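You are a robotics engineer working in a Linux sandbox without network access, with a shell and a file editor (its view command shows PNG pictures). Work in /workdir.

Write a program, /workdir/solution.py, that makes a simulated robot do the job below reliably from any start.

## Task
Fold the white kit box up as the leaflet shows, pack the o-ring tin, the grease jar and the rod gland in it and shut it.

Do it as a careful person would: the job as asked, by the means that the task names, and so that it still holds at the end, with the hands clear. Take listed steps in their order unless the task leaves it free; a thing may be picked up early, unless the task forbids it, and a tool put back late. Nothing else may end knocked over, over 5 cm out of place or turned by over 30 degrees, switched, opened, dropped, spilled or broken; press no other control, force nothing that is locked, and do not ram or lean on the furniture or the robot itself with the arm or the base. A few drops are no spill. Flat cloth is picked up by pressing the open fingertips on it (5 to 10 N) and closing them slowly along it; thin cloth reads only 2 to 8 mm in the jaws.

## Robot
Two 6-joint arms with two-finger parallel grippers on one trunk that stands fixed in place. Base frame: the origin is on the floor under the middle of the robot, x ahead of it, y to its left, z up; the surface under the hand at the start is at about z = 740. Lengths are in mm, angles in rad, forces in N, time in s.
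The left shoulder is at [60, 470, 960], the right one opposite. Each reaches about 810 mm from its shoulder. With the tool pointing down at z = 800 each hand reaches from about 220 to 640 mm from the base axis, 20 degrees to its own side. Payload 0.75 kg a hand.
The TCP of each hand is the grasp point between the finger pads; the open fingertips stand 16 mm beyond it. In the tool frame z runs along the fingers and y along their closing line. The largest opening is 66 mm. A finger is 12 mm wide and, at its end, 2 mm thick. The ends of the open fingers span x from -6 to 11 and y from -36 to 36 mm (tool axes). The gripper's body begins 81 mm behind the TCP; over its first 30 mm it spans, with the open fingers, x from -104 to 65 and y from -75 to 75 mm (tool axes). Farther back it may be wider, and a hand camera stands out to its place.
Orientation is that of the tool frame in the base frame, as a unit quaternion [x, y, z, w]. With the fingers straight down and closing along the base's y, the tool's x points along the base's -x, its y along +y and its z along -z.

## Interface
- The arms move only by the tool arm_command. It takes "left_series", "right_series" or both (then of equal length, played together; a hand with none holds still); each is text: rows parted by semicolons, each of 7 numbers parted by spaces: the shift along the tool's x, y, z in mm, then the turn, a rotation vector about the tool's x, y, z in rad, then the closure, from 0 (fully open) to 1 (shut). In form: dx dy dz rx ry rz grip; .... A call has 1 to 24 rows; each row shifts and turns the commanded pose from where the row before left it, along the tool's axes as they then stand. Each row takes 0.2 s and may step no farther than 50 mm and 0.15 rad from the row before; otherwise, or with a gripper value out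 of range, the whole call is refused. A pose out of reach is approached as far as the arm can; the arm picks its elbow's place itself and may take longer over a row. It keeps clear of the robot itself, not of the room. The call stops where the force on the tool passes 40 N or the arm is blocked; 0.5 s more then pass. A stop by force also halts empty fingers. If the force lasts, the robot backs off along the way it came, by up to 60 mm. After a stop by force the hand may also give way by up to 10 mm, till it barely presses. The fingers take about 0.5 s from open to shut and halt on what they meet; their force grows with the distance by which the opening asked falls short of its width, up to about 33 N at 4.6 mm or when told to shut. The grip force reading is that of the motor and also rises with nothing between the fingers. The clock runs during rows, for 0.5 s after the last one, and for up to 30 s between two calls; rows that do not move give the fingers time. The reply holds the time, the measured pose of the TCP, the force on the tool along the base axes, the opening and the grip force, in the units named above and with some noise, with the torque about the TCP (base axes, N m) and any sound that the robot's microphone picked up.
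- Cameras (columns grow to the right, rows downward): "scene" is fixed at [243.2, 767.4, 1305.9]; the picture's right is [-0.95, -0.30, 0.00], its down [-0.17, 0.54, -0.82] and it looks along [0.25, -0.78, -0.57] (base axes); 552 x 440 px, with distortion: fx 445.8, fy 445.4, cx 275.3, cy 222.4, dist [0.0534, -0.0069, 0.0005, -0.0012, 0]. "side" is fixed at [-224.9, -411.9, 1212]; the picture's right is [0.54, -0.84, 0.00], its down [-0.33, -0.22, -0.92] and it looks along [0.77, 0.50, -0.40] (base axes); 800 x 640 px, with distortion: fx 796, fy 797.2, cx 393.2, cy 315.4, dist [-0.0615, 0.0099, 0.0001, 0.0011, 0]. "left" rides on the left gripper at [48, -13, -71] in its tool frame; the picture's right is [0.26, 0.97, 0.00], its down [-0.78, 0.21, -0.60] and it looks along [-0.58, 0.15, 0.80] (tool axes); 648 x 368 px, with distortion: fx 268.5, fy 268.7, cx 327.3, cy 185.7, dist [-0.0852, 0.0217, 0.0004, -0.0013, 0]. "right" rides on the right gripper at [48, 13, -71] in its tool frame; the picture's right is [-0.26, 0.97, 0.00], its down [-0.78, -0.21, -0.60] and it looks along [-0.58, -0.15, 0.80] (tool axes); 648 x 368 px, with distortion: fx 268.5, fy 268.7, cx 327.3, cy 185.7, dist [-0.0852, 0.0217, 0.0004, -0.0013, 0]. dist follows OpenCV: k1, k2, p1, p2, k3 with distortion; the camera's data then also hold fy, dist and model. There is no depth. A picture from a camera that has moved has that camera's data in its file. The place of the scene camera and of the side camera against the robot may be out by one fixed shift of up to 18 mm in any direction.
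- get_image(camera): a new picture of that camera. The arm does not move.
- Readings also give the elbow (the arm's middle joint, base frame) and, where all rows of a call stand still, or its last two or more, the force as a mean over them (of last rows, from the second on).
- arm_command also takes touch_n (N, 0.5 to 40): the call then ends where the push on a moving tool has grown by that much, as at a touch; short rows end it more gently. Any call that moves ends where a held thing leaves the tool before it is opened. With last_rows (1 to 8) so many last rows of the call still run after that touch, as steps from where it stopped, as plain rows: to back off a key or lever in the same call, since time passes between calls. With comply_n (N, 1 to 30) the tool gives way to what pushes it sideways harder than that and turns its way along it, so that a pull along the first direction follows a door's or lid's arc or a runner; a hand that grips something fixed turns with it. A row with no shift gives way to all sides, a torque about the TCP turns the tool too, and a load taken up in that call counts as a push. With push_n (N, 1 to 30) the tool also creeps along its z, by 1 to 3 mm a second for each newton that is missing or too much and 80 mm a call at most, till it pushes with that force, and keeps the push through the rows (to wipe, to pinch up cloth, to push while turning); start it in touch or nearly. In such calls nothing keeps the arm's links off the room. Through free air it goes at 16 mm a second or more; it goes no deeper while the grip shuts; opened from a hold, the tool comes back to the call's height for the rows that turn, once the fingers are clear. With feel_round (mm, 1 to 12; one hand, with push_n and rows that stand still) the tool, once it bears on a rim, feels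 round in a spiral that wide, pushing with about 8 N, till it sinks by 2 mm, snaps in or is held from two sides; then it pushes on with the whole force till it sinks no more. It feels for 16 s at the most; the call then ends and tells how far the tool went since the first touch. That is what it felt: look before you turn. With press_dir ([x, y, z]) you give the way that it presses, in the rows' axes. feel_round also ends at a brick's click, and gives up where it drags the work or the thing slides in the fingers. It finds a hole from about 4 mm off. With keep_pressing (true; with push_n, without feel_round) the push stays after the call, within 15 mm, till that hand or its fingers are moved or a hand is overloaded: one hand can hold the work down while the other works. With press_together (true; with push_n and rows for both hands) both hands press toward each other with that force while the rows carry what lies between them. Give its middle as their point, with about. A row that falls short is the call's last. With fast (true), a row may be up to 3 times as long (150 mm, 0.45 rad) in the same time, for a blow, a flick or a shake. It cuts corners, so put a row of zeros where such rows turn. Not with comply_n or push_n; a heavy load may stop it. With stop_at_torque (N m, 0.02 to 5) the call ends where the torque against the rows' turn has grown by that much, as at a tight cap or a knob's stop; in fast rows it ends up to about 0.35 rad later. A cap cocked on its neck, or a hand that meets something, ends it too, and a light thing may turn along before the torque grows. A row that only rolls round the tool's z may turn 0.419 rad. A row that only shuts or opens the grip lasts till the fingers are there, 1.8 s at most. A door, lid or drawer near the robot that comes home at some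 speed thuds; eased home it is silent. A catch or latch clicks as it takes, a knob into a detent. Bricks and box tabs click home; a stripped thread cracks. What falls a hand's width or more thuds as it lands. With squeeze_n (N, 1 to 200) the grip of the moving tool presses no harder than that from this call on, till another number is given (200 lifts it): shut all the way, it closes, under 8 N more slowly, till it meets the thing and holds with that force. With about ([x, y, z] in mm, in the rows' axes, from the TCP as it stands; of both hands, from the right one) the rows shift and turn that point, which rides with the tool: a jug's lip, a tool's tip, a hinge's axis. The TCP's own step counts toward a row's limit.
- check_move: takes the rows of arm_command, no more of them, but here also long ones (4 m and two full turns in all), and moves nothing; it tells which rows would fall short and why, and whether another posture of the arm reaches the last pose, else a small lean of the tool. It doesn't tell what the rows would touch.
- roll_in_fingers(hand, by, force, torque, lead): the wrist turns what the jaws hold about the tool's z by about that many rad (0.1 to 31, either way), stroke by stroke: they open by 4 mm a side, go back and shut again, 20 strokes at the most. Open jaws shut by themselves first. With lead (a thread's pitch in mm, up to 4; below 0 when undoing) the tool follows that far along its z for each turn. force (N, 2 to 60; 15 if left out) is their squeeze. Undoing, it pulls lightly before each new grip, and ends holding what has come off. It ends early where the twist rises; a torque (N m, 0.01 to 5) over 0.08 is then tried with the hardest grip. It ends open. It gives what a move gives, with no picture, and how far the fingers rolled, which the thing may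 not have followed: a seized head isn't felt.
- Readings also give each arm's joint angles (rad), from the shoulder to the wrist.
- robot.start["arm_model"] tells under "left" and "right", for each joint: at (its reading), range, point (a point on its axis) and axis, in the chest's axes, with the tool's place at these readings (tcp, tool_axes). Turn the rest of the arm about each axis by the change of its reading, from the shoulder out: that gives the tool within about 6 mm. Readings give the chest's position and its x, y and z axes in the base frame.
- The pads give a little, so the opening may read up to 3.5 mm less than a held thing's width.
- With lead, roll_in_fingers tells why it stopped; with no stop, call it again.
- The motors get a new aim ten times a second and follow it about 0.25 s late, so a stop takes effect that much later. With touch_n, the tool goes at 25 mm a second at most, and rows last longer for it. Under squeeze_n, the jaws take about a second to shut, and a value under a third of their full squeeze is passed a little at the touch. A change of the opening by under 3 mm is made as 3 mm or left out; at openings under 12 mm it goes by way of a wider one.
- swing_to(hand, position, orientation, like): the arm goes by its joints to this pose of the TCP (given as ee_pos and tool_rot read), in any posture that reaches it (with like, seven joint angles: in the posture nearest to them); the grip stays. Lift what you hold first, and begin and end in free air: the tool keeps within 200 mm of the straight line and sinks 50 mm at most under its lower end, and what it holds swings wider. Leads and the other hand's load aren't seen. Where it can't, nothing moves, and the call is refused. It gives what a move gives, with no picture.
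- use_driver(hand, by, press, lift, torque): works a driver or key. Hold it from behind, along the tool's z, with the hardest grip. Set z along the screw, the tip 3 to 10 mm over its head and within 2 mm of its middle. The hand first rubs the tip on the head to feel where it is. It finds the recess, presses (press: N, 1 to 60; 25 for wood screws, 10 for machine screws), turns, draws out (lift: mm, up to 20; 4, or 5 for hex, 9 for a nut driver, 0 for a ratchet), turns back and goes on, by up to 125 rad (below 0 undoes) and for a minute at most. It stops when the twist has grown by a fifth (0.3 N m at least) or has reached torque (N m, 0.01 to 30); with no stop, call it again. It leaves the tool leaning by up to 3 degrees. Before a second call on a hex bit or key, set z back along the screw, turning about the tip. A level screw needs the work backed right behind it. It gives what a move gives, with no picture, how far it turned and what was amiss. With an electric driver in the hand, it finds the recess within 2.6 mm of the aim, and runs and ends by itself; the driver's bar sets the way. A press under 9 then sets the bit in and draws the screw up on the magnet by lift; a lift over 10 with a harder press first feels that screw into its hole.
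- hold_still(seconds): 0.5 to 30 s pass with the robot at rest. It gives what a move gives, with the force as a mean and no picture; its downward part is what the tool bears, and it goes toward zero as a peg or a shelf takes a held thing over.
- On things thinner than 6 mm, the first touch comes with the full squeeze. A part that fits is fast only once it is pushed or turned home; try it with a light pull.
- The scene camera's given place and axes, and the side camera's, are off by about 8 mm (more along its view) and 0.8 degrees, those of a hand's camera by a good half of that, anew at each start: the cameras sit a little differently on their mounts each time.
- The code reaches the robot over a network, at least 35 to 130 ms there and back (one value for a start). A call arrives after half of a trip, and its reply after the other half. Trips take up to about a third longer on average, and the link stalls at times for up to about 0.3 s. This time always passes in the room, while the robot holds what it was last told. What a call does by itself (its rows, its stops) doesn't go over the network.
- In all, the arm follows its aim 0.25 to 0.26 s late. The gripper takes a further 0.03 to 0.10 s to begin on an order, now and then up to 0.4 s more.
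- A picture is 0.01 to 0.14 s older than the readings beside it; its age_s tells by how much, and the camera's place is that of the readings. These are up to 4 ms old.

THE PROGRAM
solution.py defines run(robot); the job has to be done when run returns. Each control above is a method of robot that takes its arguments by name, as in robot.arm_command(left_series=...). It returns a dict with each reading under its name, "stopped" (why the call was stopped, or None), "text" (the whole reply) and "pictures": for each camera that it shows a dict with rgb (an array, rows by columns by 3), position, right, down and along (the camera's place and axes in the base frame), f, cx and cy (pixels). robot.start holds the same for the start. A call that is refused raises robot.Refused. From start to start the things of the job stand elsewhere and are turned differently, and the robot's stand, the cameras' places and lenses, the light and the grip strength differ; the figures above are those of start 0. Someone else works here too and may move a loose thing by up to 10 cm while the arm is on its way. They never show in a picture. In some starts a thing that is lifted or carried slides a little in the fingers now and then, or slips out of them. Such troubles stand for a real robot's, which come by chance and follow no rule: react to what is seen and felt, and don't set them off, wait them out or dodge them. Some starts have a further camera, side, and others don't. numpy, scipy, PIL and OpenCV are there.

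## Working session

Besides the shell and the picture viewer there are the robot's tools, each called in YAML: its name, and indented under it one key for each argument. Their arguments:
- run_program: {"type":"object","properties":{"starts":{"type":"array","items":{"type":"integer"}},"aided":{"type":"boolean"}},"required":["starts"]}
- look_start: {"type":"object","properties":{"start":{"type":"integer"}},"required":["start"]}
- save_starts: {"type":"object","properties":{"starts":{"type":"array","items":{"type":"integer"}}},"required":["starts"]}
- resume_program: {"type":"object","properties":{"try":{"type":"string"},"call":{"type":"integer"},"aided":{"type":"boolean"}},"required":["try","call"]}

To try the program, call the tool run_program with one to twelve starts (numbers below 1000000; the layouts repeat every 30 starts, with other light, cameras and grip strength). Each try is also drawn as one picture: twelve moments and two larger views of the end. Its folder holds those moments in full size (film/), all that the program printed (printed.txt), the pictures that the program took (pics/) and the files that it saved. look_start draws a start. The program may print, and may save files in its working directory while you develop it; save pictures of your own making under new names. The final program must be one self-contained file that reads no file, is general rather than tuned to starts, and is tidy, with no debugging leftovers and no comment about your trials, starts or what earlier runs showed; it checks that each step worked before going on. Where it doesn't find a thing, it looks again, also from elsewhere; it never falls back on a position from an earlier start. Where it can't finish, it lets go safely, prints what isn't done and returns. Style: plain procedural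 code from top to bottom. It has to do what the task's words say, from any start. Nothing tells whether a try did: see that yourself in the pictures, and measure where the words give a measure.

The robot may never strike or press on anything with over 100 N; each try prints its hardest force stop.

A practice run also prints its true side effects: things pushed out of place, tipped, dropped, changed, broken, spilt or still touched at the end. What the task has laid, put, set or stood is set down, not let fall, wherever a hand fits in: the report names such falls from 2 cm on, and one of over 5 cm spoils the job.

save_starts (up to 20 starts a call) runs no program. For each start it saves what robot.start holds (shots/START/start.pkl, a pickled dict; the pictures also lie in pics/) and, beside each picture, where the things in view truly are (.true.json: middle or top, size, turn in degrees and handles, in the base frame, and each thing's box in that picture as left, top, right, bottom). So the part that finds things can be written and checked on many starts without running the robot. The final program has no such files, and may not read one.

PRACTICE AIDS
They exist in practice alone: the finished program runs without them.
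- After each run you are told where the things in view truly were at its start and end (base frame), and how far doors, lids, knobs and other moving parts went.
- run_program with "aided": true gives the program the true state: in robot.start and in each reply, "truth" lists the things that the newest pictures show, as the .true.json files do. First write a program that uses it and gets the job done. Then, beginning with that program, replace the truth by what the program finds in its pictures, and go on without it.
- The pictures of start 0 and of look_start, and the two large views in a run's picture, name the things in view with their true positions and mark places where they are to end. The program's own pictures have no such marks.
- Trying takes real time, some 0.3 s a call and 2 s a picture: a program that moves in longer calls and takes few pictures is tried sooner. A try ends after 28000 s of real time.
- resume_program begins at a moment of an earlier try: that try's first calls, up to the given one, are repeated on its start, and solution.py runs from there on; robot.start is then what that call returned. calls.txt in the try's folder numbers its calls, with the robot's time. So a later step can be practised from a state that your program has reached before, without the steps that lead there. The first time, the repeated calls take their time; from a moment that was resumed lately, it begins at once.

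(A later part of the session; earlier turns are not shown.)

```bash
cd /workdir && sed -n '/^#9[5-9] /,/^#112 /p' runs/089_start33/log.txt | cut -c1-150 | grep -v '>>' | head -30; sed -n '/^#163 /,/^#190 /p' runs/089_start33/log.txt | cut -c1-150| grep -E "take_edge|lever"; echo; for f in runs/08[89]_*/log.txt; do echo $f $(grep -m2 'slide_blank/hold_down' $f | sed 's/.*hold_down \(.\) .*at \[\(.*\)\] err \[\(.*\)\] F \(.*\) op.*/\1 \3 F\4/' | tr -s ' '); done
```

```text
#95     hold_down/come_down/move r t=149 at [ -53.7 -168.5   28.1] err [-0.8 -0.3 -0.7] F [1.1, 2.5, 4.4] op 0.0 d 502
#96     slide_blank/hold_down r t=151 at [ -53.5 -168.6   19.2] err [-0.6 -0.5  0.5] F [7.6, 10.0, 19.8] op 0.0 d 502
#97     hold_down/come_down/travel l t=154 at [  2.9 197.9 118.3] err [ 0.7 -0.3 -1.7] F [4.3, -1.6, 6.2] op 0.0 d 380
#99     hold_down/come_down/move l t=156 at [  2.  198.1  28.7] err [-0.2 -0.2 -0.1] F [3.6, -2.4, 4.7] op 0.0 d 367
#100     slide_blank/hold_down l t=158 at [  1.6 198.6  18.2] err [-0.6  0.3 -0.6] F [1.0, -2.2, 18.3] op 0.0 d 367
#101     slide_blank r t=160 at [ -57.4 -192.3   21.9] err [0. 0. 0.] F [-9.1, -12.4, 2.1] op 0.0 d 484
#101     slide_blank l t=160 at [ 26.  172.4  18.4] err [0. 0. 0.] F [9.9, -6.6, -0.1] op 0.3 d 400
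#101 * print sliding the blank into reach: stopped in row 6 (left hand): the force on the tool passed its limit at 40 N (the readings are from after t
#102     fold_tray/let_go l t=161 at [ 26.  172.5  18.4] err [-0.1  0.1 -0. ] F [3.8, -2.7, -0.8] op 0.2 d 400
#103     let_go/move l t=162 at [ 23.4 175.2  71.7] err [-2.4  2.6 -1.7] F [-3.2, 2.3, -7.8] op 0.0 d 403
#104     fold_tray/let_go r t=163 at [ -56.7 -187.4   24.1] err [0.5 3.6 1.5] F [-10.6, -13.9, 3.4] op 0.0 d 485
#105     let_go/move r t=165 at [ -58.4 -188.2   71.6] err [-1.5  2.8 -6. ] F [-1.8, -1.2, -8.5] op 0.0 d 488
#106     let_go/withdraw/move l t=166 at [ 22.9 175.1 118.2] err [-2.8  2.5 -1.8] F [-2.6, 1.9, -8.6] op 0.0 d 412
#107     let_go/withdraw/move r t=167 at [ -57.5 -187.4  113.6] err [-0.6  3.6 -6.4] F [0.3, -0.8, -8.7] op 0.0 d 495
#108     let_go/withdraw/travel l t=170 at [-44.6 238.3 309.4] err [-2.7  1.8 -0.6] F [-1.1, -0.4, -9.0] op 65.9 d 418
#108     let_go/withdraw/travel r t=170 at [-168.6 -277.1  259.8] err [-0.5  3.3 -5.2] F [9.8, 11.7, 1.7] op 65.8 d 394
#110 * look 419 69 4.8 q0.99 off -0.2 1 -1 
#111     hold_down/come_down/travel r t=174 at [   2.3 -169.7  121.8] err [ 1.2 -0.6  1.8] F [-12.3, -13.3, 2.2] op 0.0 d 518
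#113     hold_down/come_down/move r t=175 at [   0.  -170.5   28.6] err [-1.1 -1.4 -0.8] F [2.4, 3.7, 4.5] op 0.0 d 509
#114     slide_blank/hold_down r t=177 at [  -0.4 -171.    20.1] err [-1.5 -1.9  0.7] F [1.4, 0.5, 16.3] op 0.0 d 509
#115     hold_down/come_down/travel l t=180 at [  3.9 198.9 118.6] err [ 1.6  0.5 -1.4] F [4.9, -0.8, 5.5] op 0.0 d 411
#117     hold_down/come_down/move l t=182 at [  2.9 199.3  29. ] err [0.6 0.9 0.2] F [3.5, -3.6, 4.4] op 0.0 d 399
#118     slide_blank/hold_down l t=184 at [  2.5 199.6  18.3] err [ 0.2  1.2 -0.4] F [5.9, -1.6, 16.4] op 0.0 d 399
#119     slide_blank r t=186 at [  -1.6 -204.3   19.3] err [-3.5 -3.5  0.5] F [1.0, 0.5, -1.6] op 0.0 d 507
#119     slide_blank l t=186 at [ 36.4 166.4  18.7] err [ 1.1  2.  -0.1] F [-12.8, 8.9, 12.1] op 0.0 d 446
#120     slide_blank/withdraw/move l t=188 at [  3.7 197.1 119.5] err [ 1.3 -1.5 -0.5] F [-2.9, 1.6, -8.1] op 0.0 d 457
#121     slide_blank/withdraw/move r t=190 at [   2.5 -167.   119. ] err [ 0.5  1.1 -1. ] F [0.1, -1.2, -8.0] op 0.0 d 517
#122     slide_blank/withdraw/travel l t=193 at [-107.4  282.4  309.4] err [ 0.8  0.8 -0.6] F [9.6, -5.7, 3.1] op 65.9 d 418
#122     slide_blank/withdraw/travel r t=193 at [-152.3 -247.4  264.3] err [ 0.3  1.3 -0.7] F [9.2, 11.2, 3.6] op 65.8 d 394
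#124 * look 438 41 0.3 q1.00 off 0.3 1 0 
#163     lever_up/take_edge l t=267 at [-126.3   73.    21. ] err [0. 0. 0.] F [4.6, -3.5, 1.9] op 65.9 d 371
#175     lever_up/come_down/travel l t=282 at [-122.2   71.9  119.2] err [ 2.5  1.2 -0.8] F [2.0, -0.8, 5.9] op 65.9 d 379
#177     lever_up/come_down/move l t=284 at [-123.    71.4   34.1] err [1.7 0.7 0.9] F [3.1, -2.8, 4.7] op 65.9 d 369
#178     lever_up/come_down/travel r t=286 at [-123.7  -69.7  128. ] err [1.  1.7 8. ] F [-6.1, -11.2, 2.7] op 65.8 d 437
#180     lever_up/come_down/move r t=288 at [-123.6  -70.3   39. ] err [1.  1.1 5.9] F [2.2, 3.5, 5.7] op 65.8 d 429
#181     lever_up/take_edge l t=292 at [-117.9   71.1   19.1] err [-3.5  0.4 -0. ] F [-15.8, 11.0, 22.0] op 65.8 d 385
#183     raise_side/lever_up/lever l t=299 at [-113.5   74.1   22.8] err [-1.8 -0.9 -0.6] F [-12.4, 4.8, 16.8] op 62.9 d 401
#183 * lever left 62.9 5.6
#184     lever_up/take_edge r t=302 at [-115.8  -71.    20. ] err [-1.5  0.3  0.9] F [-8.7, -8.2, 15.8] op 65.9 d 443
#186     lever_up/leave_edge/lever l t=309 at [-112.4   74.5   23.3] err [-0.6 -0.6 -0.1] F [-6.7, 2.4, 9.6] op 62.7 d 401
#187     lever_up/leave_edge/lever l t=311 at [-109.4   75.4   36.5] err [2.4 0.4 1.1] F [0.1, -0.1, -7.6] op 64.0 d 401
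#189     lever_up/take_edge l t=316 at [-115.    70.2   19.4] err [-0.6 -0.4  0.3] F [-9.2, 2.4, 18.8] op 64.3 d 385
#190 * lever right 65.0 6.5

runs/088_start0/log.txt r -1.3 -1.9 1.2 F[0.6, -0.3, 19.0] l 0.4 0. -0.3 F[6.2, -3.2, 17.3]
runs/088_start13/log.txt r 0.7 -1. -0.1 F[9.7, 9.9, 18.9] l -1.3 -0.1 -0. F[7.2, -3.6, 20.9]
runs/088_start2/log.txt r 0.8 -1.7 0.2 F[4.1, 5.8, 19.6] l -3.2 -0.7 -1.6 F[4.0, -5.2, 16.2]
runs/088_start7/log.txt r -0.7 0.3 0.3 F[0.4, 1.4, 15.8] l -1.3 0.6 -0.7 F[-1.0, -0.3, 13.5]
runs/089_start31/log.txt r -0.3 -0.7 0.5 F[3.0, 4.6, 18.9] l -2.4 0.6 -1.4 F[6.3, -2.9, 19.4]
runs/089_start33/log.txt r -0.6 -0.5 0.5 F[7.6, 10.0, 19.8] l -0.6 0.3 -0.6 F[1.0, -2.2, 18.3]
runs/089_start34/log.txt r -0.2 -0.9 0.4 F[6.8, 8.4, 18.7] l -1.1 0.2 -0.4 F[-4.1, 2.2, 17.2]
runs/089_start35/log.txt r 0. -0.8 0.3 F[6.9, 9.3, 17.1] l -0.2 -1.1 -0.4 F[10.0, -5.0, 18.8]
runs/089_start36/log.txt r -1. 0.4 0.4 F[0.3, -0.7, 16.1] l -1.3 0.5 -0.8 F[7.2, -4.3, 18.6]
runs/089_start38/log.txt r -1.3 2. 0.5 F[0.8, 0.8, 12.3] l -1.3 -0.1 -1.9 F[1.9, -1.3, 14.6]
runs/089_start39/log.txt r 0.1 -1.6 0.3 F[6.9, 7.4, 18.4] l -3.3 0.5 -0.8 F[3.5, -3.7, 21.1]
runs/089_start40/log.txt r 0.1 1.1 0.7 F[-4.3, -4.4, 15.5] l -2.5 -0.7 -1.7 F[9.2, -4.6, 16.1]
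runs/089_start41/log.txt r -0.9 -1.1 -0.4 F[2.8, 1.9, 15.6] l -0.6 -0.1 -0.6 F[8.7, -4.7, 16.7]
runs/089_start42/log.txt r 0.3 -1.9 -0.3 F[1.8, 2.6, 18.7] l -2.8 1.2 -0.3 F[-6.3, 5.3, 16.6]
runs/089_start44/log.txt r -1.3 0.3 -0.7 F[0.9, 2.4, 13.6] l -3.4 1.8 -1.4 F[5.8, -1.2, 16.3]
runs/089_start45/log.txt r -1.1 -0.2 -0.2 F[0.1, 0.9, 18.2] l -0.6 1.3 -0.5 F[5.0, -5.0, 19.5]
```

run_program:
  starts: [46,47,48,49,50,51,52,53,54,55,56,57]
  aided: true

```text
start 46: the program ran to its end; ended at 1183 s after 589 calls; force stops 0; side effects: none; picture: runs/090_start46/film.png
truly, at the start (base frame, mm): white kit box middle [473.0, 92.0, 741.0], turned -23.0 degrees; o-ring tin middle [523.0, -301.0, 751.0], turned 75.0 degrees; white kit box inside top [474.0, 93.0, 743.0], turned -23.0 degrees; grease jar middle [446.0, -186.0, 752.0], turned 111.0 degrees; rod gland middle [531.0, -216.0, 751.0], turned 3.0 degrees; white kit box inner wall middle [407.0, -68.0, 741.0], turned to -0.0 degrees (shut 90.0, open 0.0); white kit box wall top middle [418.0, -41.0, 741.0], turned to -0.0 degrees (shut 90.0, open 0.0); white kit box front wall middle [430.0, -13.0, 741.0], turned to -0.0 degrees (shut 90.0, open 0.0); white kit box left front ear middle [316.0, 35.0, 741.0], turned to -0.0 degrees (shut 90.0, open 0.0); white kit box left side middle [359.0, 139.0, 741.0], turned to 0.0 degrees (shut 90.0, open 0.0); white kit box right front ear middle [543.0, -59.0, 741.0], turned to -0.0 degrees (shut 90.0, open 0.0); white kit box left back ear middle [402.0, 243.0, 741.0], turned to 0.0 degrees (shut 90.0, open 0.0); white kit box right side middle [587.0, 44.0, 741.0], turned to 0.0 degrees (shut 90.0, open 0.0); white kit box back wall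 middle [516.0, 196.0, 741.0], turned to -0.0 degrees (shut 90.0, open 0.0)
truly, at the end (base frame, mm): white kit box middle [359.0, -17.0, 741.0], turned -15.0 degrees; o-ring tin middle [310.0, -15.0, 754.0], turned 39.0 degrees; white kit box inside top [359.0, -16.0, 743.0], turned -15.0 degrees; grease jar middle [366.0, -7.0, 755.0], turned 98.0 degrees; rod gland middle [406.0, -40.0, 754.0], turned -40.0 degrees; white kit box wall top middle [337.0, -98.0, 795.0], turned to 84.5 degrees (shut 90.0, open 0.0); white kit box front wall middle [336.0, -101.0, 768.0], turned to 89.5 degrees (shut 90.0, open 0.0); white kit box inner wall middle [338.0, -94.0, 769.0], turned to 94.7 degrees (shut 90.0, open 0.0); white kit box lid flap middle [339.0, -90.0, 771.0], turned to 86.9 degrees (shut 90.0, open 0.0); white kit box left front ear middle [272.0, -80.0, 768.0], turned to 89.6 degrees (shut 90.0, open 0.0); white kit box right front ear middle [401.0, -116.0, 768.0], turned to 89.6 degrees (shut 90.0, open 0.0); white kit box lid middle [361.0, -11.0, 794.0], turned to 92.9 degrees (shut 90.0, open 0.0); white kit box left lid wing middle [271.0, 11.0, 773.0], turned to 89.2 degrees (shut 90.0, open 0.0); white kit box left side middle [266.0, 8.0, 768.0], turned to 89.7 degrees (shut 90.0, open 0.0); white kit box right lid wing middle [449.0, -38.0, 773.0], turned to 88.1 degrees (shut 90.0, open 0.0); white kit box right side middle [452.0, -43.0, 768.0], turned to 90.0 degrees (shut 90.0, open 0.0)
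truly, parts that move: white kit box inner wall turns from 90 (shut) to 0 (open) degrees: -0 at the start, -0 to 109.4 on the way, 94.7 at the end; white kit box wall top turns from 90 (shut) to 0 (open) degrees: -0 at the start, -0.4 to 98.2 on the way, 84.5 at the end; white kit box front wall turns from 90 (shut) to 0 (open) degrees: -0 at the start, -0.7 to 90.5 on the way, 89.5 at the end; white kit box left front ear turns from 90 (shut) to 0 (open) degrees: -0 at the start, -38.6 to 156.5 on the way, 89.6 at the end; white kit box left side turns from 90 (shut) to 0 (open) degrees: 0 at the start, 0 to 149.6 on the way, 89.7 at the end; white kit box right front ear turns from 90 (shut) to 0 (open) degrees: -0 at the start, -70.9 to 156 on the way, 89.6 at the end; white kit box left back ear turns from 90 (shut) to 0 (open) degrees: 0 at the start, -38.6 to 156.5 on the way, 89.5 at the end; white kit box right side turns from 90 (shut) to 0 (open) degrees: 0 at the start, 0 to 158.8 on the way, 90 at the end
The box is folded, packed and shut.

start 47: the program ran to its end; ended at 1179 s after 602 calls; force stops 0; side effects: none; picture: runs/090_start47/film.png
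truly, at the start (base frame, mm): white kit box middle [440.0, 103.0, 741.0], turned -9.0 degrees; o-ring tin middle [383.0, -241.0, 751.0], turned -102.0 degrees; white kit box inside top [440.0, 105.0, 743.0], turned -9.0 degrees; grease jar middle [565.0, -192.0, 752.0], turned 102.0 degrees; rod gland middle [383.0, -149.0, 751.0], turned -79.0 degrees; white kit box left side middle [318.0, 123.0, 741.0], turned to 0.0 degrees (shut 90.0, open 0.0); white kit box left front ear middle [300.0, 12.0, 741.0], turned to -0.0 degrees (shut 90.0, open 0.0); white kit box left back ear middle [336.0, 234.0, 741.0], turned to 0.0 degrees (shut 90.0, open 0.0); white kit box front wall middle [421.0, -9.0, 741.0], turned to -0.0 degrees (shut 90.0, open 0.0); white kit box back wall middle [458.0, 215.0, 741.0], turned to -0.0 degrees (shut 90.0, open 0.0); white kit box wall top middle [417.0, -38.0, 741.0], turned to -0.0 degrees (shut 90.0, open 0.0); white kit box inner wall middle [412.0, -67.0, 741.0], turned to -0.0 degrees (shut 90.0, open 0.0); white kit box left lid wing middle [364.0, 343.0, 741.0], turned to 0.0 degrees (shut 90.0, open 0.0); white kit box right side middle [561.0, 83.0, 741.0], turned to 0.0 degrees (shut 90.0, open 0.0); white kit box lid middle [475.0, 321.0, 741.0], turned to 0.0 degrees (shut 90.0, open 0.0); white kit box right front ear middle [543.0, -28.0, 741.0], turned to -0.0 degrees (shut 90.0, open 0.0)
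truly, at the end (base frame, mm): white kit box middle [359.0, -13.0, 741.0], turned -15.0 degrees; o-ring tin middle [309.0, -11.0, 754.0], turned -142.0 degrees; white kit box inside top [360.0, -12.0, 743.0], turned -15.0 degrees; grease jar middle [366.0, -2.0, 755.0], turned 59.0 degrees; rod gland middle [406.0, -37.0, 754.0], turned -138.0 degrees; white kit box wall top middle [337.0, -94.0, 795.0], turned to 87.2 degrees (shut 90.0, open 0.0); white kit box front wall middle [336.0, -97.0, 768.0], turned to 89.5 degrees (shut 90.0, open 0.0); white kit box lid flap middle [339.0, -86.0, 773.0], turned to 87.4 degrees (shut 90.0, open 0.0); white kit box inner wall middle [338.0, -90.0, 769.0], turned to 92.0 degrees (shut 90.0, open 0.0); white kit box left front ear middle [272.0, -76.0, 768.0], turned to 89.6 degrees (shut 90.0, open 0.0); white kit box right front ear middle [402.0, -112.0, 768.0], turned to 89.6 degrees (shut 90.0, open 0.0); white kit box lid middle [361.0, -7.0, 795.0], turned to 92.3 degrees (shut 90.0, open 0.0); white kit box left lid wing middle [271.0, 15.0, 774.0], turned to 89.0 degrees (shut 90.0, open 0.0); white kit box left side middle [266.0, 12.0, 768.0], turned to 89.8 degrees (shut 90.0, open 0.0); white kit box right lid wing middle [450.0, -35.0, 774.0], turned to 88.0 degrees (shut 90.0, open 0.0); white kit box right side middle [452.0, -39.0, 768.0], turned to 89.8 degrees (shut 90.0, open 0.0)
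truly, parts that move: white kit box left side turns from 90 (shut) to 0 (open) degrees: 0 at the start, 0 to 158.9 on the way, 89.8 at the end; white kit box left front ear turns from 90 (shut) to 0 (open) degrees: -0 at the start, -71.2 to 156.4 on the way, 89.6 at the end; white kit box left back ear turns from 90 (shut) to 0 (open) degrees: 0 at the start, -71.2 to 156.1 on the way, 89.5 at the end; white kit box front wall turns from 90 (shut) to 0 (open) degrees: -0 at the start, -0.6 to 90.5 on the way, 89.5 at the end; white kit box back wall turns from 90 (shut) to 0 (open) degrees: -0 at the start, -1.3 to 90.5 on the way, 87.6 at the end; white kit box wall top turns from 90 (shut) to 0 (open) degrees: -0 at the start, -0.3 to 98.1 on the way, 87.2 at the end; white kit box inner wall turns from 90 (shut) to 0 (open) degrees: -0 at the start, -0 to 106.1 on the way, 92 at the end; white kit box left lid wing turns from 90 (shut) to 0 (open) degrees: 0 at the start, 0 to 152.7 on the way, 89 at the end
The box is folded, packed and shut.

start 48: the program ran to its end; ended at 777 s after 447 calls; force stops 0; side effects: none; picture: runs/090_start48/film.png
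truly, at the start (base frame, mm): white kit box middle [295.0, 168.0, 741.0], turned 42.0 degrees; o-ring tin middle [534.0, 3.0, 751.0], turned 76.0 degrees; white kit box inside top [294.0, 169.0, 743.0], turned 42.0 degrees; grease jar middle [551.0, -161.0, 752.0], turned -159.0 degrees; rod gland middle [391.0, -51.0, 751.0], turned 113.0 degrees; white kit box right side middle [386.0, 251.0, 741.0], turned to 0.0 degrees (shut 90.0, open 0.0); white kit box right front ear middle [462.0, 168.0, 741.0], turned to -0.0 degrees (shut 90.0, open 0.0); white kit box front wall middle [372.0, 85.0, 741.0], turned to -0.0 degrees (shut 90.0, open 0.0); white kit box wall top middle [392.0, 62.0, 741.0], turned to -0.0 degrees (shut 90.0, open 0.0); white kit box right back ear middle [310.0, 334.0, 741.0], turned to 0.0 degrees (shut 90.0, open 0.0); white kit box back wall middle [219.0, 252.0, 741.0], turned to -0.0 degrees (shut 90.0, open 0.0); white kit box inner wall middle [412.0, 41.0, 741.0], turned to -0.0 degrees (shut 90.0, open 0.0); white kit box left side middle [205.0, 85.0, 741.0], turned to 0.0 degrees (shut 90.0, open 0.0); white kit box left front ear middle [281.0, 2.0, 741.0], turned to -0.0 degrees (shut 90.0, open 0.0); white kit box left back ear middle [129.0, 168.0, 741.0], turned to 0.0 degrees (shut 90.0, open 0.0); white kit box right lid wing middle [227.0, 410.0, 741.0], turned to 0.0 degrees (shut 90.0, open 0.0)
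truly, at the end (base frame, mm): white kit box middle [339.0, 16.0, 743.0], turned 2.0 degrees; o-ring tin middle [592.0, -255.0, 751.0], turned 73.0 degrees; white kit box inside top [339.0, 18.0, 744.0], turned 2.0 degrees; grease jar middle [538.0, -262.0, 752.0], turned -166.0 degrees; rod gland middle [585.0, -319.0, 751.0], turned 78.0 degrees; white kit box left front ear middle [229.0, -94.0, 770.0], turned to -33.2 degrees (shut 90.0, open 0.0); white kit box inner wall middle [344.0, -156.0, 742.0], turned to 1.0 degrees (shut 90.0, open 0.0); white kit box wall top middle [343.0, -127.0, 742.0], turned to 1.1 degrees (shut 90.0, open 0.0); white kit box front wall middle [342.0, -97.0, 743.0], turned to -3.0 degrees (shut 90.0, open 0.0); white kit box lid flap middle [330.0, 341.0, 742.0], turned to 0.4 degrees (shut 90.0, open 0.0); white kit box lid middle [333.0, 238.0, 741.0], turned to 0.1 degrees (shut 90.0, open 0.0); white kit box right front ear middle [456.0, -91.0, 767.0], turned to -21.4 degrees (shut 90.0, open 0.0); white kit box left side middle [242.0, 14.0, 769.0], turned to 89.0 degrees (shut 90.0, open 0.0); white kit box left lid wing middle [220.0, 238.0, 742.0], turned to 1.3 degrees (shut 90.0, open 0.0); white kit box right lid wing middle [446.0, 244.0, 742.0], turned to 0.2 degrees (shut 90.0, open 0.0); white kit box left back ear middle [226.0, 123.0, 768.0], turned to -27.4 degrees (shut 90.0, open 0.0)
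truly, parts that move: white kit box right side turns from 90 (shut) to 0 (open) degrees: 0 at the start, 0 to 151.6 on the way, 75.9 at the end; white kit box right front ear turns from 90 (shut) to 0 (open) degrees: -0 at the start, -45.3 to 0.3 on the way, -21.4 at the end; white kit box front wall turns from 90 (shut) to 0 (open) degrees: -0 at the start, -13.1 to 0.4 on the way, -3 at the end; white kit box wall top turns from 90 (shut) to 0 (open) degrees: -0 at the start, -2.6 to 2.1 on the way, 1.1 at the end; white kit box right back ear turns from 90 (shut) to 0 (open) degrees: 0 at the start, -45.2 to 146.6 on the way, 81.5 at the end; white kit box back wall turns from 90 (shut) to 0 (open) degrees: -0 at the start, -6.6 to 2 on the way, 0.6 at the end; white kit box inner wall turns from 90 (shut) to 0 (open) degrees: -0 at the start, -2.4 to 2.9 on the way, 1 at the end; white kit box left side turns from 90 (shut) to 0 (open) degrees: 0 at the start, 0 to 158.6 on the way, 89 at the end
turning in the right front ear: a pose is out of reach; trying again
turning in the right front ear: a pose is out of reach; trying again
turning in the right front ear: a pose is out of reach; trying again
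drawing back: a pose is out of reach
drawing back: a pose is out of reach
drawing back: a pose is out of reach
turning in the right front ear: a pose is out of reach; trying again
drawing back: a pose is out of reach
drawing back: a pose is out of reach
drawing back: a pose is out of reach
turning in the right front ear: a pose is out of reach; trying again
drawing back: a pose is out of reach
drawing back: a pose is out of reach
drawing back: a pose is out of reach
turning in the right front ear: a pose is out of reach; trying again
drawing back: a pose is out of reach
drawing back: a pose is out of reach
drawing back: a pose is out of reach
Not done: turning in the right front ear, and the steps after it.

start 49: the program ran to its end; ended at 1195 s after 613 calls; force stops 0; side effects: none; picture: runs/090_start49/film.png
truly, at the start (base frame, mm): white kit box middle [392.0, 64.0, 741.0], turned 39.0 degrees; o-ring tin middle [542.0, -227.0, 751.0], turned 12.0 degrees; white kit box inside top [391.0, 65.0, 743.0], turned 39.0 degrees; grease jar middle [391.0, -253.0, 752.0], turned 122.0 degrees; rod gland middle [615.0, -332.0, 751.0], turned -99.0 degrees; white kit box back wall middle [320.0, 152.0, 741.0], turned to -0.0 degrees (shut 90.0, open 0.0); white kit box left back ear middle [226.0, 73.0, 741.0], turned to 0.0 degrees (shut 90.0, open 0.0); white kit box left side middle [297.0, -14.0, 741.0], turned to 0.0 degrees (shut 90.0, open 0.0); white kit box right back ear middle [416.0, 229.0, 741.0], turned to 0.0 degrees (shut 90.0, open 0.0); white kit box right side middle [487.0, 142.0, 741.0], turned to 0.0 degrees (shut 90.0, open 0.0); white kit box lid middle [252.0, 235.0, 741.0], turned to -0.0 degrees (shut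 90.0, open 0.0); white kit box front wall middle [464.0, -23.0, 741.0], turned to -0.0 degrees (shut 90.0, open 0.0); white kit box left front ear middle [369.0, -101.0, 741.0], turned to -0.0 degrees (shut 90.0, open 0.0); white kit box left lid wing middle [163.0, 166.0, 741.0], turned to 0.0 degrees (shut 90.0, open 0.0); white kit box wall top middle [483.0, -46.0, 741.0], turned to -0.0 degrees (shut 90.0, open 0.0); white kit box right lid wing middle [337.0, 309.0, 741.0], turned to 0.0 degrees (shut 90.0, open 0.0)
truly, at the end (base frame, mm): white kit box middle [368.0, -12.0, 741.0], turned -15.0 degrees; o-ring tin middle [317.0, -13.0, 754.0], turned -33.0 degrees; white kit box inside top [368.0, -10.0, 743.0], turned -15.0 degrees; grease jar middle [372.0, -1.0, 755.0], turned 74.0 degrees; rod gland middle [413.0, -37.0, 754.0], turned -128.0 degrees; white kit box wall top middle [346.0, -92.0, 795.0], turned to 85.5 degrees (shut 90.0, open 0.0); white kit box front wall middle [345.0, -95.0, 768.0], turned to 89.5 degrees (shut 90.0, open 0.0); white kit box lid flap middle [348.0, -84.0, 772.0], turned to 87.2 degrees (shut 90.0, open 0.0); white kit box inner wall middle [347.0, -88.0, 769.0], turned to 93.7 degrees (shut 90.0, open 0.0); white kit box left front ear middle [281.0, -74.0, 768.0], turned to 89.6 degrees (shut 90.0, open 0.0); white kit box right front ear middle [410.0, -110.0, 768.0], turned to 89.6 degrees (shut 90.0, open 0.0); white kit box lid middle [370.0, -5.0, 794.0], turned to 92.5 degrees (shut 90.0, open 0.0); white kit box left lid wing middle [280.0, 17.0, 774.0], turned to 89.7 degrees (shut 90.0, open 0.0); white kit box left side middle [275.0, 14.0, 768.0], turned to 89.9 degrees (shut 90.0, open 0.0); white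 kit box right lid wing middle [458.0, -33.0, 774.0], turned to 88.1 degrees (shut 90.0, open 0.0); white kit box right side middle [461.0, -37.0, 768.0], turned to 89.9 degrees (shut 90.0, open 0.0)
truly, parts that move: white kit box back wall turns from 90 (shut) to 0 (open) degrees: -0 at the start, -1.1 to 90.5 on the way, 87.6 at the end; white kit box left back ear turns from 90 (shut) to 0 (open) degrees: 0 at the start, -74.5 to 157 on the way, 89.5 at the end; white kit box left side turns from 90 (shut) to 0 (open) degrees: 0 at the start, 0 to 159.9 on the way, 89.9 at the end; white kit box right back ear turns from 90 (shut) to 0 (open) degrees: 0 at the start, -66.2 to 156.8 on the way, 89.5 at the end; white kit box right side turns from 90 (shut) to 0 (open) degrees: 0 at the start, 0 to 158.5 on the way, 89.9 at the end; white kit box lid turns from 90 (shut) to 0 (open) degrees: -0 at the start, -8.3 to 94.1 on the way, 92.5 at the end; white kit box front wall turns from 90 (shut) to 0 (open) degrees: -0 at the start, -0.1 to 90.5 on the way, 89.5 at the end; white kit box left front ear turns from 90 (shut) to 0 (open) degrees: -0 at the start, -74.6 to 156.6 on the way, 89.6 at the end
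The box is folded, packed and shut.

start 50: the program ran to its end; ended at 1175 s after 594 calls; force stops 0; side effects: none; picture: runs/090_start50/film.png
truly, at the start (base frame, mm): white kit box middle [432.0, 236.0, 741.0], turned 22.0 degrees; o-ring tin middle [363.0, -160.0, 751.0], turned 161.0 degrees; white kit box inside top [431.0, 237.0, 743.0], turned 22.0 degrees; grease jar middle [430.0, -70.0, 752.0], turned -66.0 degrees; rod gland middle [556.0, -138.0, 751.0], turned -15.0 degrees; white kit box left side middle [318.0, 190.0, 741.0], turned to 0.0 degrees (shut 90.0, open 0.0); white kit box back wall middle [390.0, 341.0, 741.0], turned to -0.0 degrees (shut 90.0, open 0.0); white kit box left back ear middle [276.0, 295.0, 741.0], turned to 0.0 degrees (shut 90.0, open 0.0); white kit box front wall middle [474.0, 131.0, 741.0], turned to -0.0 degrees (shut 90.0, open 0.0); white kit box left front ear middle [360.0, 86.0, 741.0], turned to -0.0 degrees (shut 90.0, open 0.0); white kit box right side middle [546.0, 281.0, 741.0], turned to 0.0 degrees (shut 90.0, open 0.0); white kit box wall top middle [485.0, 103.0, 741.0], turned to -0.0 degrees (shut 90.0, open 0.0); white kit box right back ear middle [504.0, 386.0, 741.0], turned to 0.0 degrees (shut 90.0, open 0.0); white kit box inner wall middle [496.0, 76.0, 741.0], turned to -0.0 degrees (shut 90.0, open 0.0); white kit box lid middle [350.0, 441.0, 741.0], turned to 0.0 degrees (shut 90.0, open 0.0); white kit box right front ear middle [588.0, 177.0, 741.0], turned to -0.0 degrees (shut 90.0, open 0.0)
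truly, at the end (base frame, mm): white kit box middle [367.0, -13.0, 741.0], turned -16.0 degrees; o-ring tin middle [319.0, -8.0, 754.0], turned 99.0 degrees; white kit box inside top [368.0, -11.0, 743.0], turned -16.0 degrees; grease jar middle [376.0, -2.0, 755.0], turned -129.0 degrees; rod gland middle [415.0, -35.0, 754.0], turned -63.0 degrees; white kit box wall top middle [345.0, -93.0, 795.0], turned to 84.7 degrees (shut 90.0, open 0.0); white kit box front wall middle [344.0, -96.0, 768.0], turned to 89.5 degrees (shut 90.0, open 0.0); white kit box lid flap middle [347.0, -85.0, 772.0], turned to 87.2 degrees (shut 90.0, open 0.0); white kit box inner wall middle [346.0, -89.0, 769.0], turned to 94.4 degrees (shut 90.0, open 0.0); white kit box left front ear middle [280.0, -75.0, 768.0], turned to 89.6 degrees (shut 90.0, open 0.0); white kit box right front ear middle [410.0, -111.0, 768.0], turned to 89.6 degrees (shut 90.0, open 0.0); white kit box lid middle [369.0, -6.0, 794.0], turned to 92.6 degrees (shut 90.0, open 0.0); white kit box left lid wing middle [279.0, 16.0, 774.0], turned to 88.4 degrees (shut 90.0, open 0.0); white kit box left side middle [274.0, 13.0, 768.0], turned to 89.9 degrees (shut 90.0, open 0.0); white kit box right lid wing middle [457.0, -34.0, 774.0], turned to 88.1 degrees (shut 90.0, open 0.0); white kit box right side middle [460.0, -38.0, 768.0], turned to 89.9 degrees (shut 90.0, open 0.0)
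truly, parts that move: white kit box left side turns from 90 (shut) to 0 (open) degrees: 0 at the start, 0 to 159.1 on the way, 89.9 at the end; white kit box back wall turns from 90 (shut) to 0 (open) degrees: -0 at the start, -2.2 to 90.5 on the way, 87.6 at the end; white kit box left back ear turns from 90 (shut) to 0 (open) degrees: 0 at the start, -71.9 to 156.6 on the way, 89.5 at the end; white kit box front wall turns from 90 (shut) to 0 (open) degrees: -0 at the start, -0.5 to 90.5 on the way, 89.5 at the end; white kit box left front ear turns from 90 (shut) to 0 (open) degrees: -0 at the start, -71.9 to 156.5 on the way, 89.6 at the end; white kit box right side turns from 90 (shut) to 0 (open) degrees: 0 at the start, 0 to 157.8 on the way, 89.9 at the end; white kit box wall top turns from 90 (shut) to 0 (open) degrees: -0 at the start, -0.4 to 98.1 on the way, 84.7 at the end; white kit box right back ear turns from 90 (shut) to 0 (open) degrees: 0 at the start, -64 to 157.1 on the way, 89.5 at the end
The box is folded, packed and shut.

start 51: the program ran to its end; ended at 1139 s after 571 calls; force stops 0; side effects: none; picture: runs/090_start51/film.png
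truly, at the start (base frame, mm): white kit box middle [454.0, 95.0, 741.0], turned -18.0 degrees; o-ring tin middle [531.0, -234.0, 751.0], turned -166.0 degrees; white kit box inside top [455.0, 96.0, 743.0], turned -18.0 degrees; grease jar middle [319.0, -153.0, 752.0], turned -102.0 degrees; rod gland middle [395.0, -343.0, 751.0], turned 75.0 degrees; white kit box left side middle [338.0, 133.0, 741.0], turned to 0.0 degrees (shut 90.0, open 0.0); white kit box left front ear middle [302.0, 26.0, 741.0], turned to -0.0 degrees (shut 90.0, open 0.0); white kit box front wall middle [419.0, -13.0, 741.0], turned to -0.0 degrees (shut 90.0, open 0.0); white kit box wall top middle [409.0, -41.0, 741.0], turned to -0.0 degrees (shut 90.0, open 0.0); white kit box inner wall middle [400.0, -69.0, 741.0], turned to -0.0 degrees (shut 90.0, open 0.0); white kit box left back ear middle [373.0, 240.0, 741.0], turned to 0.0 degrees (shut 90.0, open 0.0); white kit box back wall middle [490.0, 202.0, 741.0], turned to -0.0 degrees (shut 90.0, open 0.0); white kit box right side middle [571.0, 56.0, 741.0], turned to 0.0 degrees (shut 90.0, open 0.0); white kit box right front ear middle [536.0, -51.0, 741.0], turned to -0.0 degrees (shut 90.0, open 0.0); white kit box right back ear middle [607.0, 163.0, 741.0], turned to 0.0 degrees (shut 90.0, open 0.0); white kit box left lid wing middle [418.0, 343.0, 741.0], turned to 0.0 degrees (shut 90.0, open 0.0)
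truly, at the end (base frame, mm): white kit box middle [366.0, -13.0, 741.0], turned -15.0 degrees; o-ring tin middle [315.0, -8.0, 754.0], turned 151.0 degrees; white kit box inside top [366.0, -11.0, 743.0], turned -15.0 degrees; grease jar middle [373.0, 0.0, 755.0], turned -128.0 degrees; rod gland middle [414.0, -36.0, 754.0], turned 39.0 degrees; white kit box wall top middle [344.0, -93.0, 795.0], turned to 84.9 degrees (shut 90.0, open 0.0); white kit box front wall middle [343.0, -96.0, 768.0], turned to 89.5 degrees (shut 90.0, open 0.0); white kit box lid flap middle [346.0, -85.0, 773.0], turned to 87.6 degrees (shut 90.0, open 0.0); white kit box inner wall middle [345.0, -90.0, 769.0], turned to 94.3 degrees (shut 90.0, open 0.0); white kit box left front ear middle [279.0, -76.0, 768.0], turned to 89.6 degrees (shut 90.0, open 0.0); white kit box right front ear middle [409.0, -111.0, 768.0], turned to 89.6 degrees (shut 90.0, open 0.0); white kit box lid middle [368.0, -6.0, 795.0], turned to 92.1 degrees (shut 90.0, open 0.0); white kit box left lid wing middle [278.0, 15.0, 774.0], turned to 89.4 degrees (shut 90.0, open 0.0); white kit box left side middle [272.0, 13.0, 768.0], turned to 89.6 degrees (shut 90.0, open 0.0); white kit box right lid wing middle [456.0, -33.0, 774.0], turned to 88.1 degrees (shut 90.0, open 0.0); white kit box right side middle [459.0, -38.0, 768.0], turned to 90.0 degrees (shut 90.0, open 0.0)
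truly, parts that move: white kit box left side turns from 90 (shut) to 0 (open) degrees: 0 at the start, 0 to 148.7 on the way, 89.6 at the end; white kit box left front ear turns from 90 (shut) to 0 (open) degrees: -0 at the start, -35 to 156.5 on the way, 89.6 at the end; white kit box front wall turns from 90 (shut) to 0 (open) degrees: -0 at the start, -0.1 to 90.5 on the way, 89.5 at the end; white kit box wall top turns from 90 (shut) to 0 (open) degrees: -0 at the start, -0.4 to 98 on the way, 84.9 at the end; white kit box inner wall turns from 90 (shut) to 0 (open) degrees: -0 at the start, -0 to 110.2 on the way, 94.3 at the end; white kit box left back ear turns from 90 (shut) to 0 (open) degrees: 0 at the start, -34.9 to 156.8 on the way, 89.5 at the end; white kit box back wall turns from 90 (shut) to 0 (open) degrees: -0 at the start, -3.4 to 90.5 on the way, 87.6 at the end; white kit box right side turns from 90 (shut) to 0 (open) degrees: 0 at the start, 0 to 158.6 on the way, 90 at the end
The box is folded, packed and shut.

start 52: the program ran to its end; ended at 1230 s after 619 calls; force stops 0; side effects: none; picture: runs/090_start52/film.png
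truly, at the start (base frame, mm): white kit box middle [351.0, 107.0, 741.0], turned -10.0 degrees; o-ring tin middle [263.0, -196.0, 751.0], turned -162.0 degrees; white kit box inside top [351.0, 109.0, 743.0], turned -10.0 degrees; grease jar middle [451.0, -121.0, 752.0], turned 54.0 degrees; rod gland middle [594.0, -119.0, 751.0], turned 106.0 degrees; white kit box inner wall middle [319.0, -63.0, 741.0], turned to -0.0 degrees (shut 90.0, open 0.0); white kit box wall top middle [325.0, -34.0, 741.0], turned to -0.0 degrees (shut 90.0, open 0.0); white kit box right front ear middle [451.0, -26.0, 741.0], turned to -0.0 degrees (shut 90.0, open 0.0); white kit box front wall middle [330.0, -4.0, 741.0], turned to -0.0 degrees (shut 90.0, open 0.0); white kit box back wall middle [371.0, 218.0, 741.0], turned to -0.0 degrees (shut 90.0, open 0.0); white kit box left side middle [230.0, 129.0, 741.0], turned to 0.0 degrees (shut 90.0, open 0.0); white kit box left front ear middle [209.0, 19.0, 741.0], turned to -0.0 degrees (shut 90.0, open 0.0); white kit box left back ear middle [250.0, 240.0, 741.0], turned to 0.0 degrees (shut 90.0, open 0.0); white kit box right side middle [472.0, 85.0, 741.0], turned to 0.0 degrees (shut 90.0, open 0.0); white kit box right back ear middle [492.0, 195.0, 741.0], turned to 0.0 degrees (shut 90.0, open 0.0); white kit box lid middle [391.0, 325.0, 741.0], turned to 0.0 degrees (shut 90.0, open 0.0)
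truly, at the end (base frame, mm): white kit box middle [355.0, -17.0, 741.0], turned -16.0 degrees; o-ring tin middle [306.0, -13.0, 754.0], turned 100.0 degrees; white kit box inside top [355.0, -15.0, 743.0], turned -16.0 degrees; grease jar middle [361.0, -7.0, 755.0], turned -3.0 degrees; rod gland middle [402.0, -40.0, 754.0], turned 57.0 degrees; white kit box wall top middle [332.0, -97.0, 795.0], turned to 84.5 degrees (shut 90.0, open 0.0); white kit box front wall middle [331.0, -100.0, 768.0], turned to 89.5 degrees (shut 90.0, open 0.0); white kit box inner wall middle [333.0, -94.0, 769.0], turned to 94.7 degrees (shut 90.0, open 0.0); white kit box left front ear middle [267.0, -79.0, 768.0], turned to 89.6 degrees (shut 90.0, open 0.0); white kit box lid flap middle [334.0, -89.0, 767.0], turned to 85.7 degrees (shut 90.0, open 0.0); white kit box right front ear middle [396.0, -116.0, 768.0], turned to 89.6 degrees (shut 90.0, open 0.0); white kit box lid middle [356.0, -10.0, 792.0], turned to 94.1 degrees (shut 90.0, open 0.0); white kit box left lid wing middle [267.0, 13.0, 771.0], turned to 88.8 degrees (shut 90.0, open 0.0); white kit box left side middle [262.0, 10.0, 768.0], turned to 90.0 degrees (shut 90.0, open 0.0); white kit box right lid wing middle [445.0, -38.0, 771.0], turned to 88.1 degrees (shut 90.0, open 0.0); white kit box right side middle [447.0, -43.0, 768.0], turned to 90.0 degrees (shut 90.0, open 0.0)
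truly, parts that move: white kit box inner wall turns from 90 (shut) to 0 (open) degrees: -0 at the start, -0 to 109.9 on the way, 94.7 at the end; white kit box wall top turns from 90 (shut) to 0 (open) degrees: -0 at the start, -0.4 to 98 on the way, 84.5 at the end; white kit box right front ear turns from 90 (shut) to 0 (open) degrees: -0 at the start, -69.8 to 156.4 on the way, 89.6 at the end; white kit box front wall turns from 90 (shut) to 0 (open) degrees: -0 at the start, -0.4 to 90.5 on the way, 89.5 at the end; white kit box back wall turns from 90 (shut) to 0 (open) degrees: -0 at the start, -3.6 to 90.5 on the way, 87.7 at the end; white kit box left side turns from 90 (shut) to 0 (open) degrees: 0 at the start, 0 to 158.8 on the way, 90 at the end; white kit box left front ear turns from 90 (shut) to 0 (open) degrees: -0 at the start, -70.9 to 156.5 on the way, 89.6 at the end; white kit box left back ear turns from 90 (shut) to 0 (open) degrees: 0 at the start, -70.8 to 157.2 on the way, 89.7 at the end
The box is folded, packed and shut.

start 53: the program ran to its end; ended at 1147 s after 590 calls; force stops 0; side effects: none; picture: runs/090_start53/film.png
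truly, at the start (base frame, mm): white kit box middle [355.0, 124.0, 741.0], turned 0.0 degrees; o-ring tin middle [513.0, -308.0, 751.0], turned -43.0 degrees; white kit box inside top [355.0, 126.0, 743.0], turned 0.0 degrees; grease jar middle [343.0, -188.0, 752.0], turned -159.0 degrees; rod gland middle [427.0, -140.0, 751.0], turned -83.0 degrees; white kit box left front ear middle [231.0, 12.0, 741.0], turned to -0.0 degrees (shut 90.0, open 0.0); white kit box left side middle [232.0, 125.0, 741.0], turned to -0.0 degrees (shut 90.0, open 0.0); white kit box front wall middle [354.0, 11.0, 741.0], turned to -0.0 degrees (shut 90.0, open 0.0); white kit box inner wall middle [354.0, -48.0, 741.0], turned to -0.0 degrees (shut 90.0, open 0.0); white kit box wall top middle [354.0, -19.0, 741.0], turned to -0.0 degrees (shut 90.0, open 0.0); white kit box left back ear middle [233.0, 237.0, 741.0], turned to 0.0 degrees (shut 90.0, open 0.0); white kit box back wall middle [356.0, 237.0, 741.0], turned to -0.0 degrees (shut 90.0, open 0.0); white kit box right front ear middle [477.0, 11.0, 741.0], turned to -0.0 degrees (shut 90.0, open 0.0); white kit box right side middle [478.0, 123.0, 741.0], turned to 0.0 degrees (shut 90.0, open 0.0); white kit box right back ear middle [479.0, 236.0, 741.0], turned to 0.0 degrees (shut 90.0, open 0.0); white kit box left lid wing middle [244.0, 350.0, 741.0], turned to 0.0 degrees (shut 90.0, open 0.0)
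truly, at the end (base frame, mm): white kit box middle [365.0, -18.0, 741.0], turned -16.0 degrees; o-ring tin middle [318.0, -13.0, 754.0], turned -79.0 degrees; white kit box inside top [365.0, -16.0, 743.0], turned -16.0 degrees; grease jar middle [372.0, -5.0, 755.0], turned 151.0 degrees; rod gland middle [411.0, -43.0, 754.0], turned -140.0 degrees; white kit box wall top middle [342.0, -98.0, 795.0], turned to 84.6 degrees (shut 90.0, open 0.0); white kit box front wall middle [341.0, -101.0, 768.0], turned to 89.5 degrees (shut 90.0, open 0.0); white kit box inner wall middle [343.0, -95.0, 769.0], turned to 94.6 degrees (shut 90.0, open 0.0); white kit box left front ear middle [277.0, -79.0, 768.0], turned to 89.6 degrees (shut 90.0, open 0.0); white kit box lid flap middle [344.0, -91.0, 766.0], turned to 87.5 degrees (shut 90.0, open 0.0); white kit box right front ear middle [406.0, -117.0, 768.0], turned to 89.6 degrees (shut 90.0, open 0.0); white kit box lid middle [366.0, -13.0, 791.0], turned to 92.6 degrees (shut 90.0, open 0.0); white kit box left lid wing middle [277.0, 10.0, 771.0], turned to 89.4 degrees (shut 90.0, open 0.0); white kit box left side middle [272.0, 9.0, 768.0], turned to 90.1 degrees (shut 90.0, open 0.0); white kit box right lid wing middle [455.0, -41.0, 771.0], turned to 88.1 degrees (shut 90.0, open 0.0); white kit box right side middle [458.0, -45.0, 768.0], turned to 89.9 degrees (shut 90.0, open 0.0)
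truly, parts that move: white kit box left front ear turns from 90 (shut) to 0 (open) degrees: -0 at the start, -70.4 to 156.5 on the way, 89.6 at the end; white kit box left side turns from 90 (shut) to 0 (open) degrees: -0 at the start, -0 to 158.7 on the way, 90.1 at the end; white kit box front wall turns from 90 (shut) to 0 (open) degrees: -0 at the start, -0.1 to 90.5 on the way, 89.5 at the end; white kit box inner wall turns from 90 (shut) to 0 (open) degrees: -0 at the start, -0 to 109.5 on the way, 94.6 at the end; white kit box wall top turns from 90 (shut) to 0 (open) degrees: -0 at the start, -0.4 to 97.8 on the way, 84.6 at the end; white kit box left back ear turns from 90 (shut) to 0 (open) degrees: 0 at the start, -70.4 to 156.5 on the way, 90.1 at the end; white kit box back wall turns from 90 (shut) to 0 (open) degrees: -0 at the start, -2.4 to 90.5 on the way, 89.5 at the end; white kit box right front ear turns from 90 (shut) to 0 (open) degrees: -0 at the start, -71.4 to 156.5 on the way, 89.6 at the end
packing the o-ring tin: the jaws missed the o-ring tin; trying again
The box is folded, packed and shut.

start 54: the program ran to its end; ended at 1276 s after 648 calls; force stops 0; side effects: none; picture: runs/090_start54/film.png
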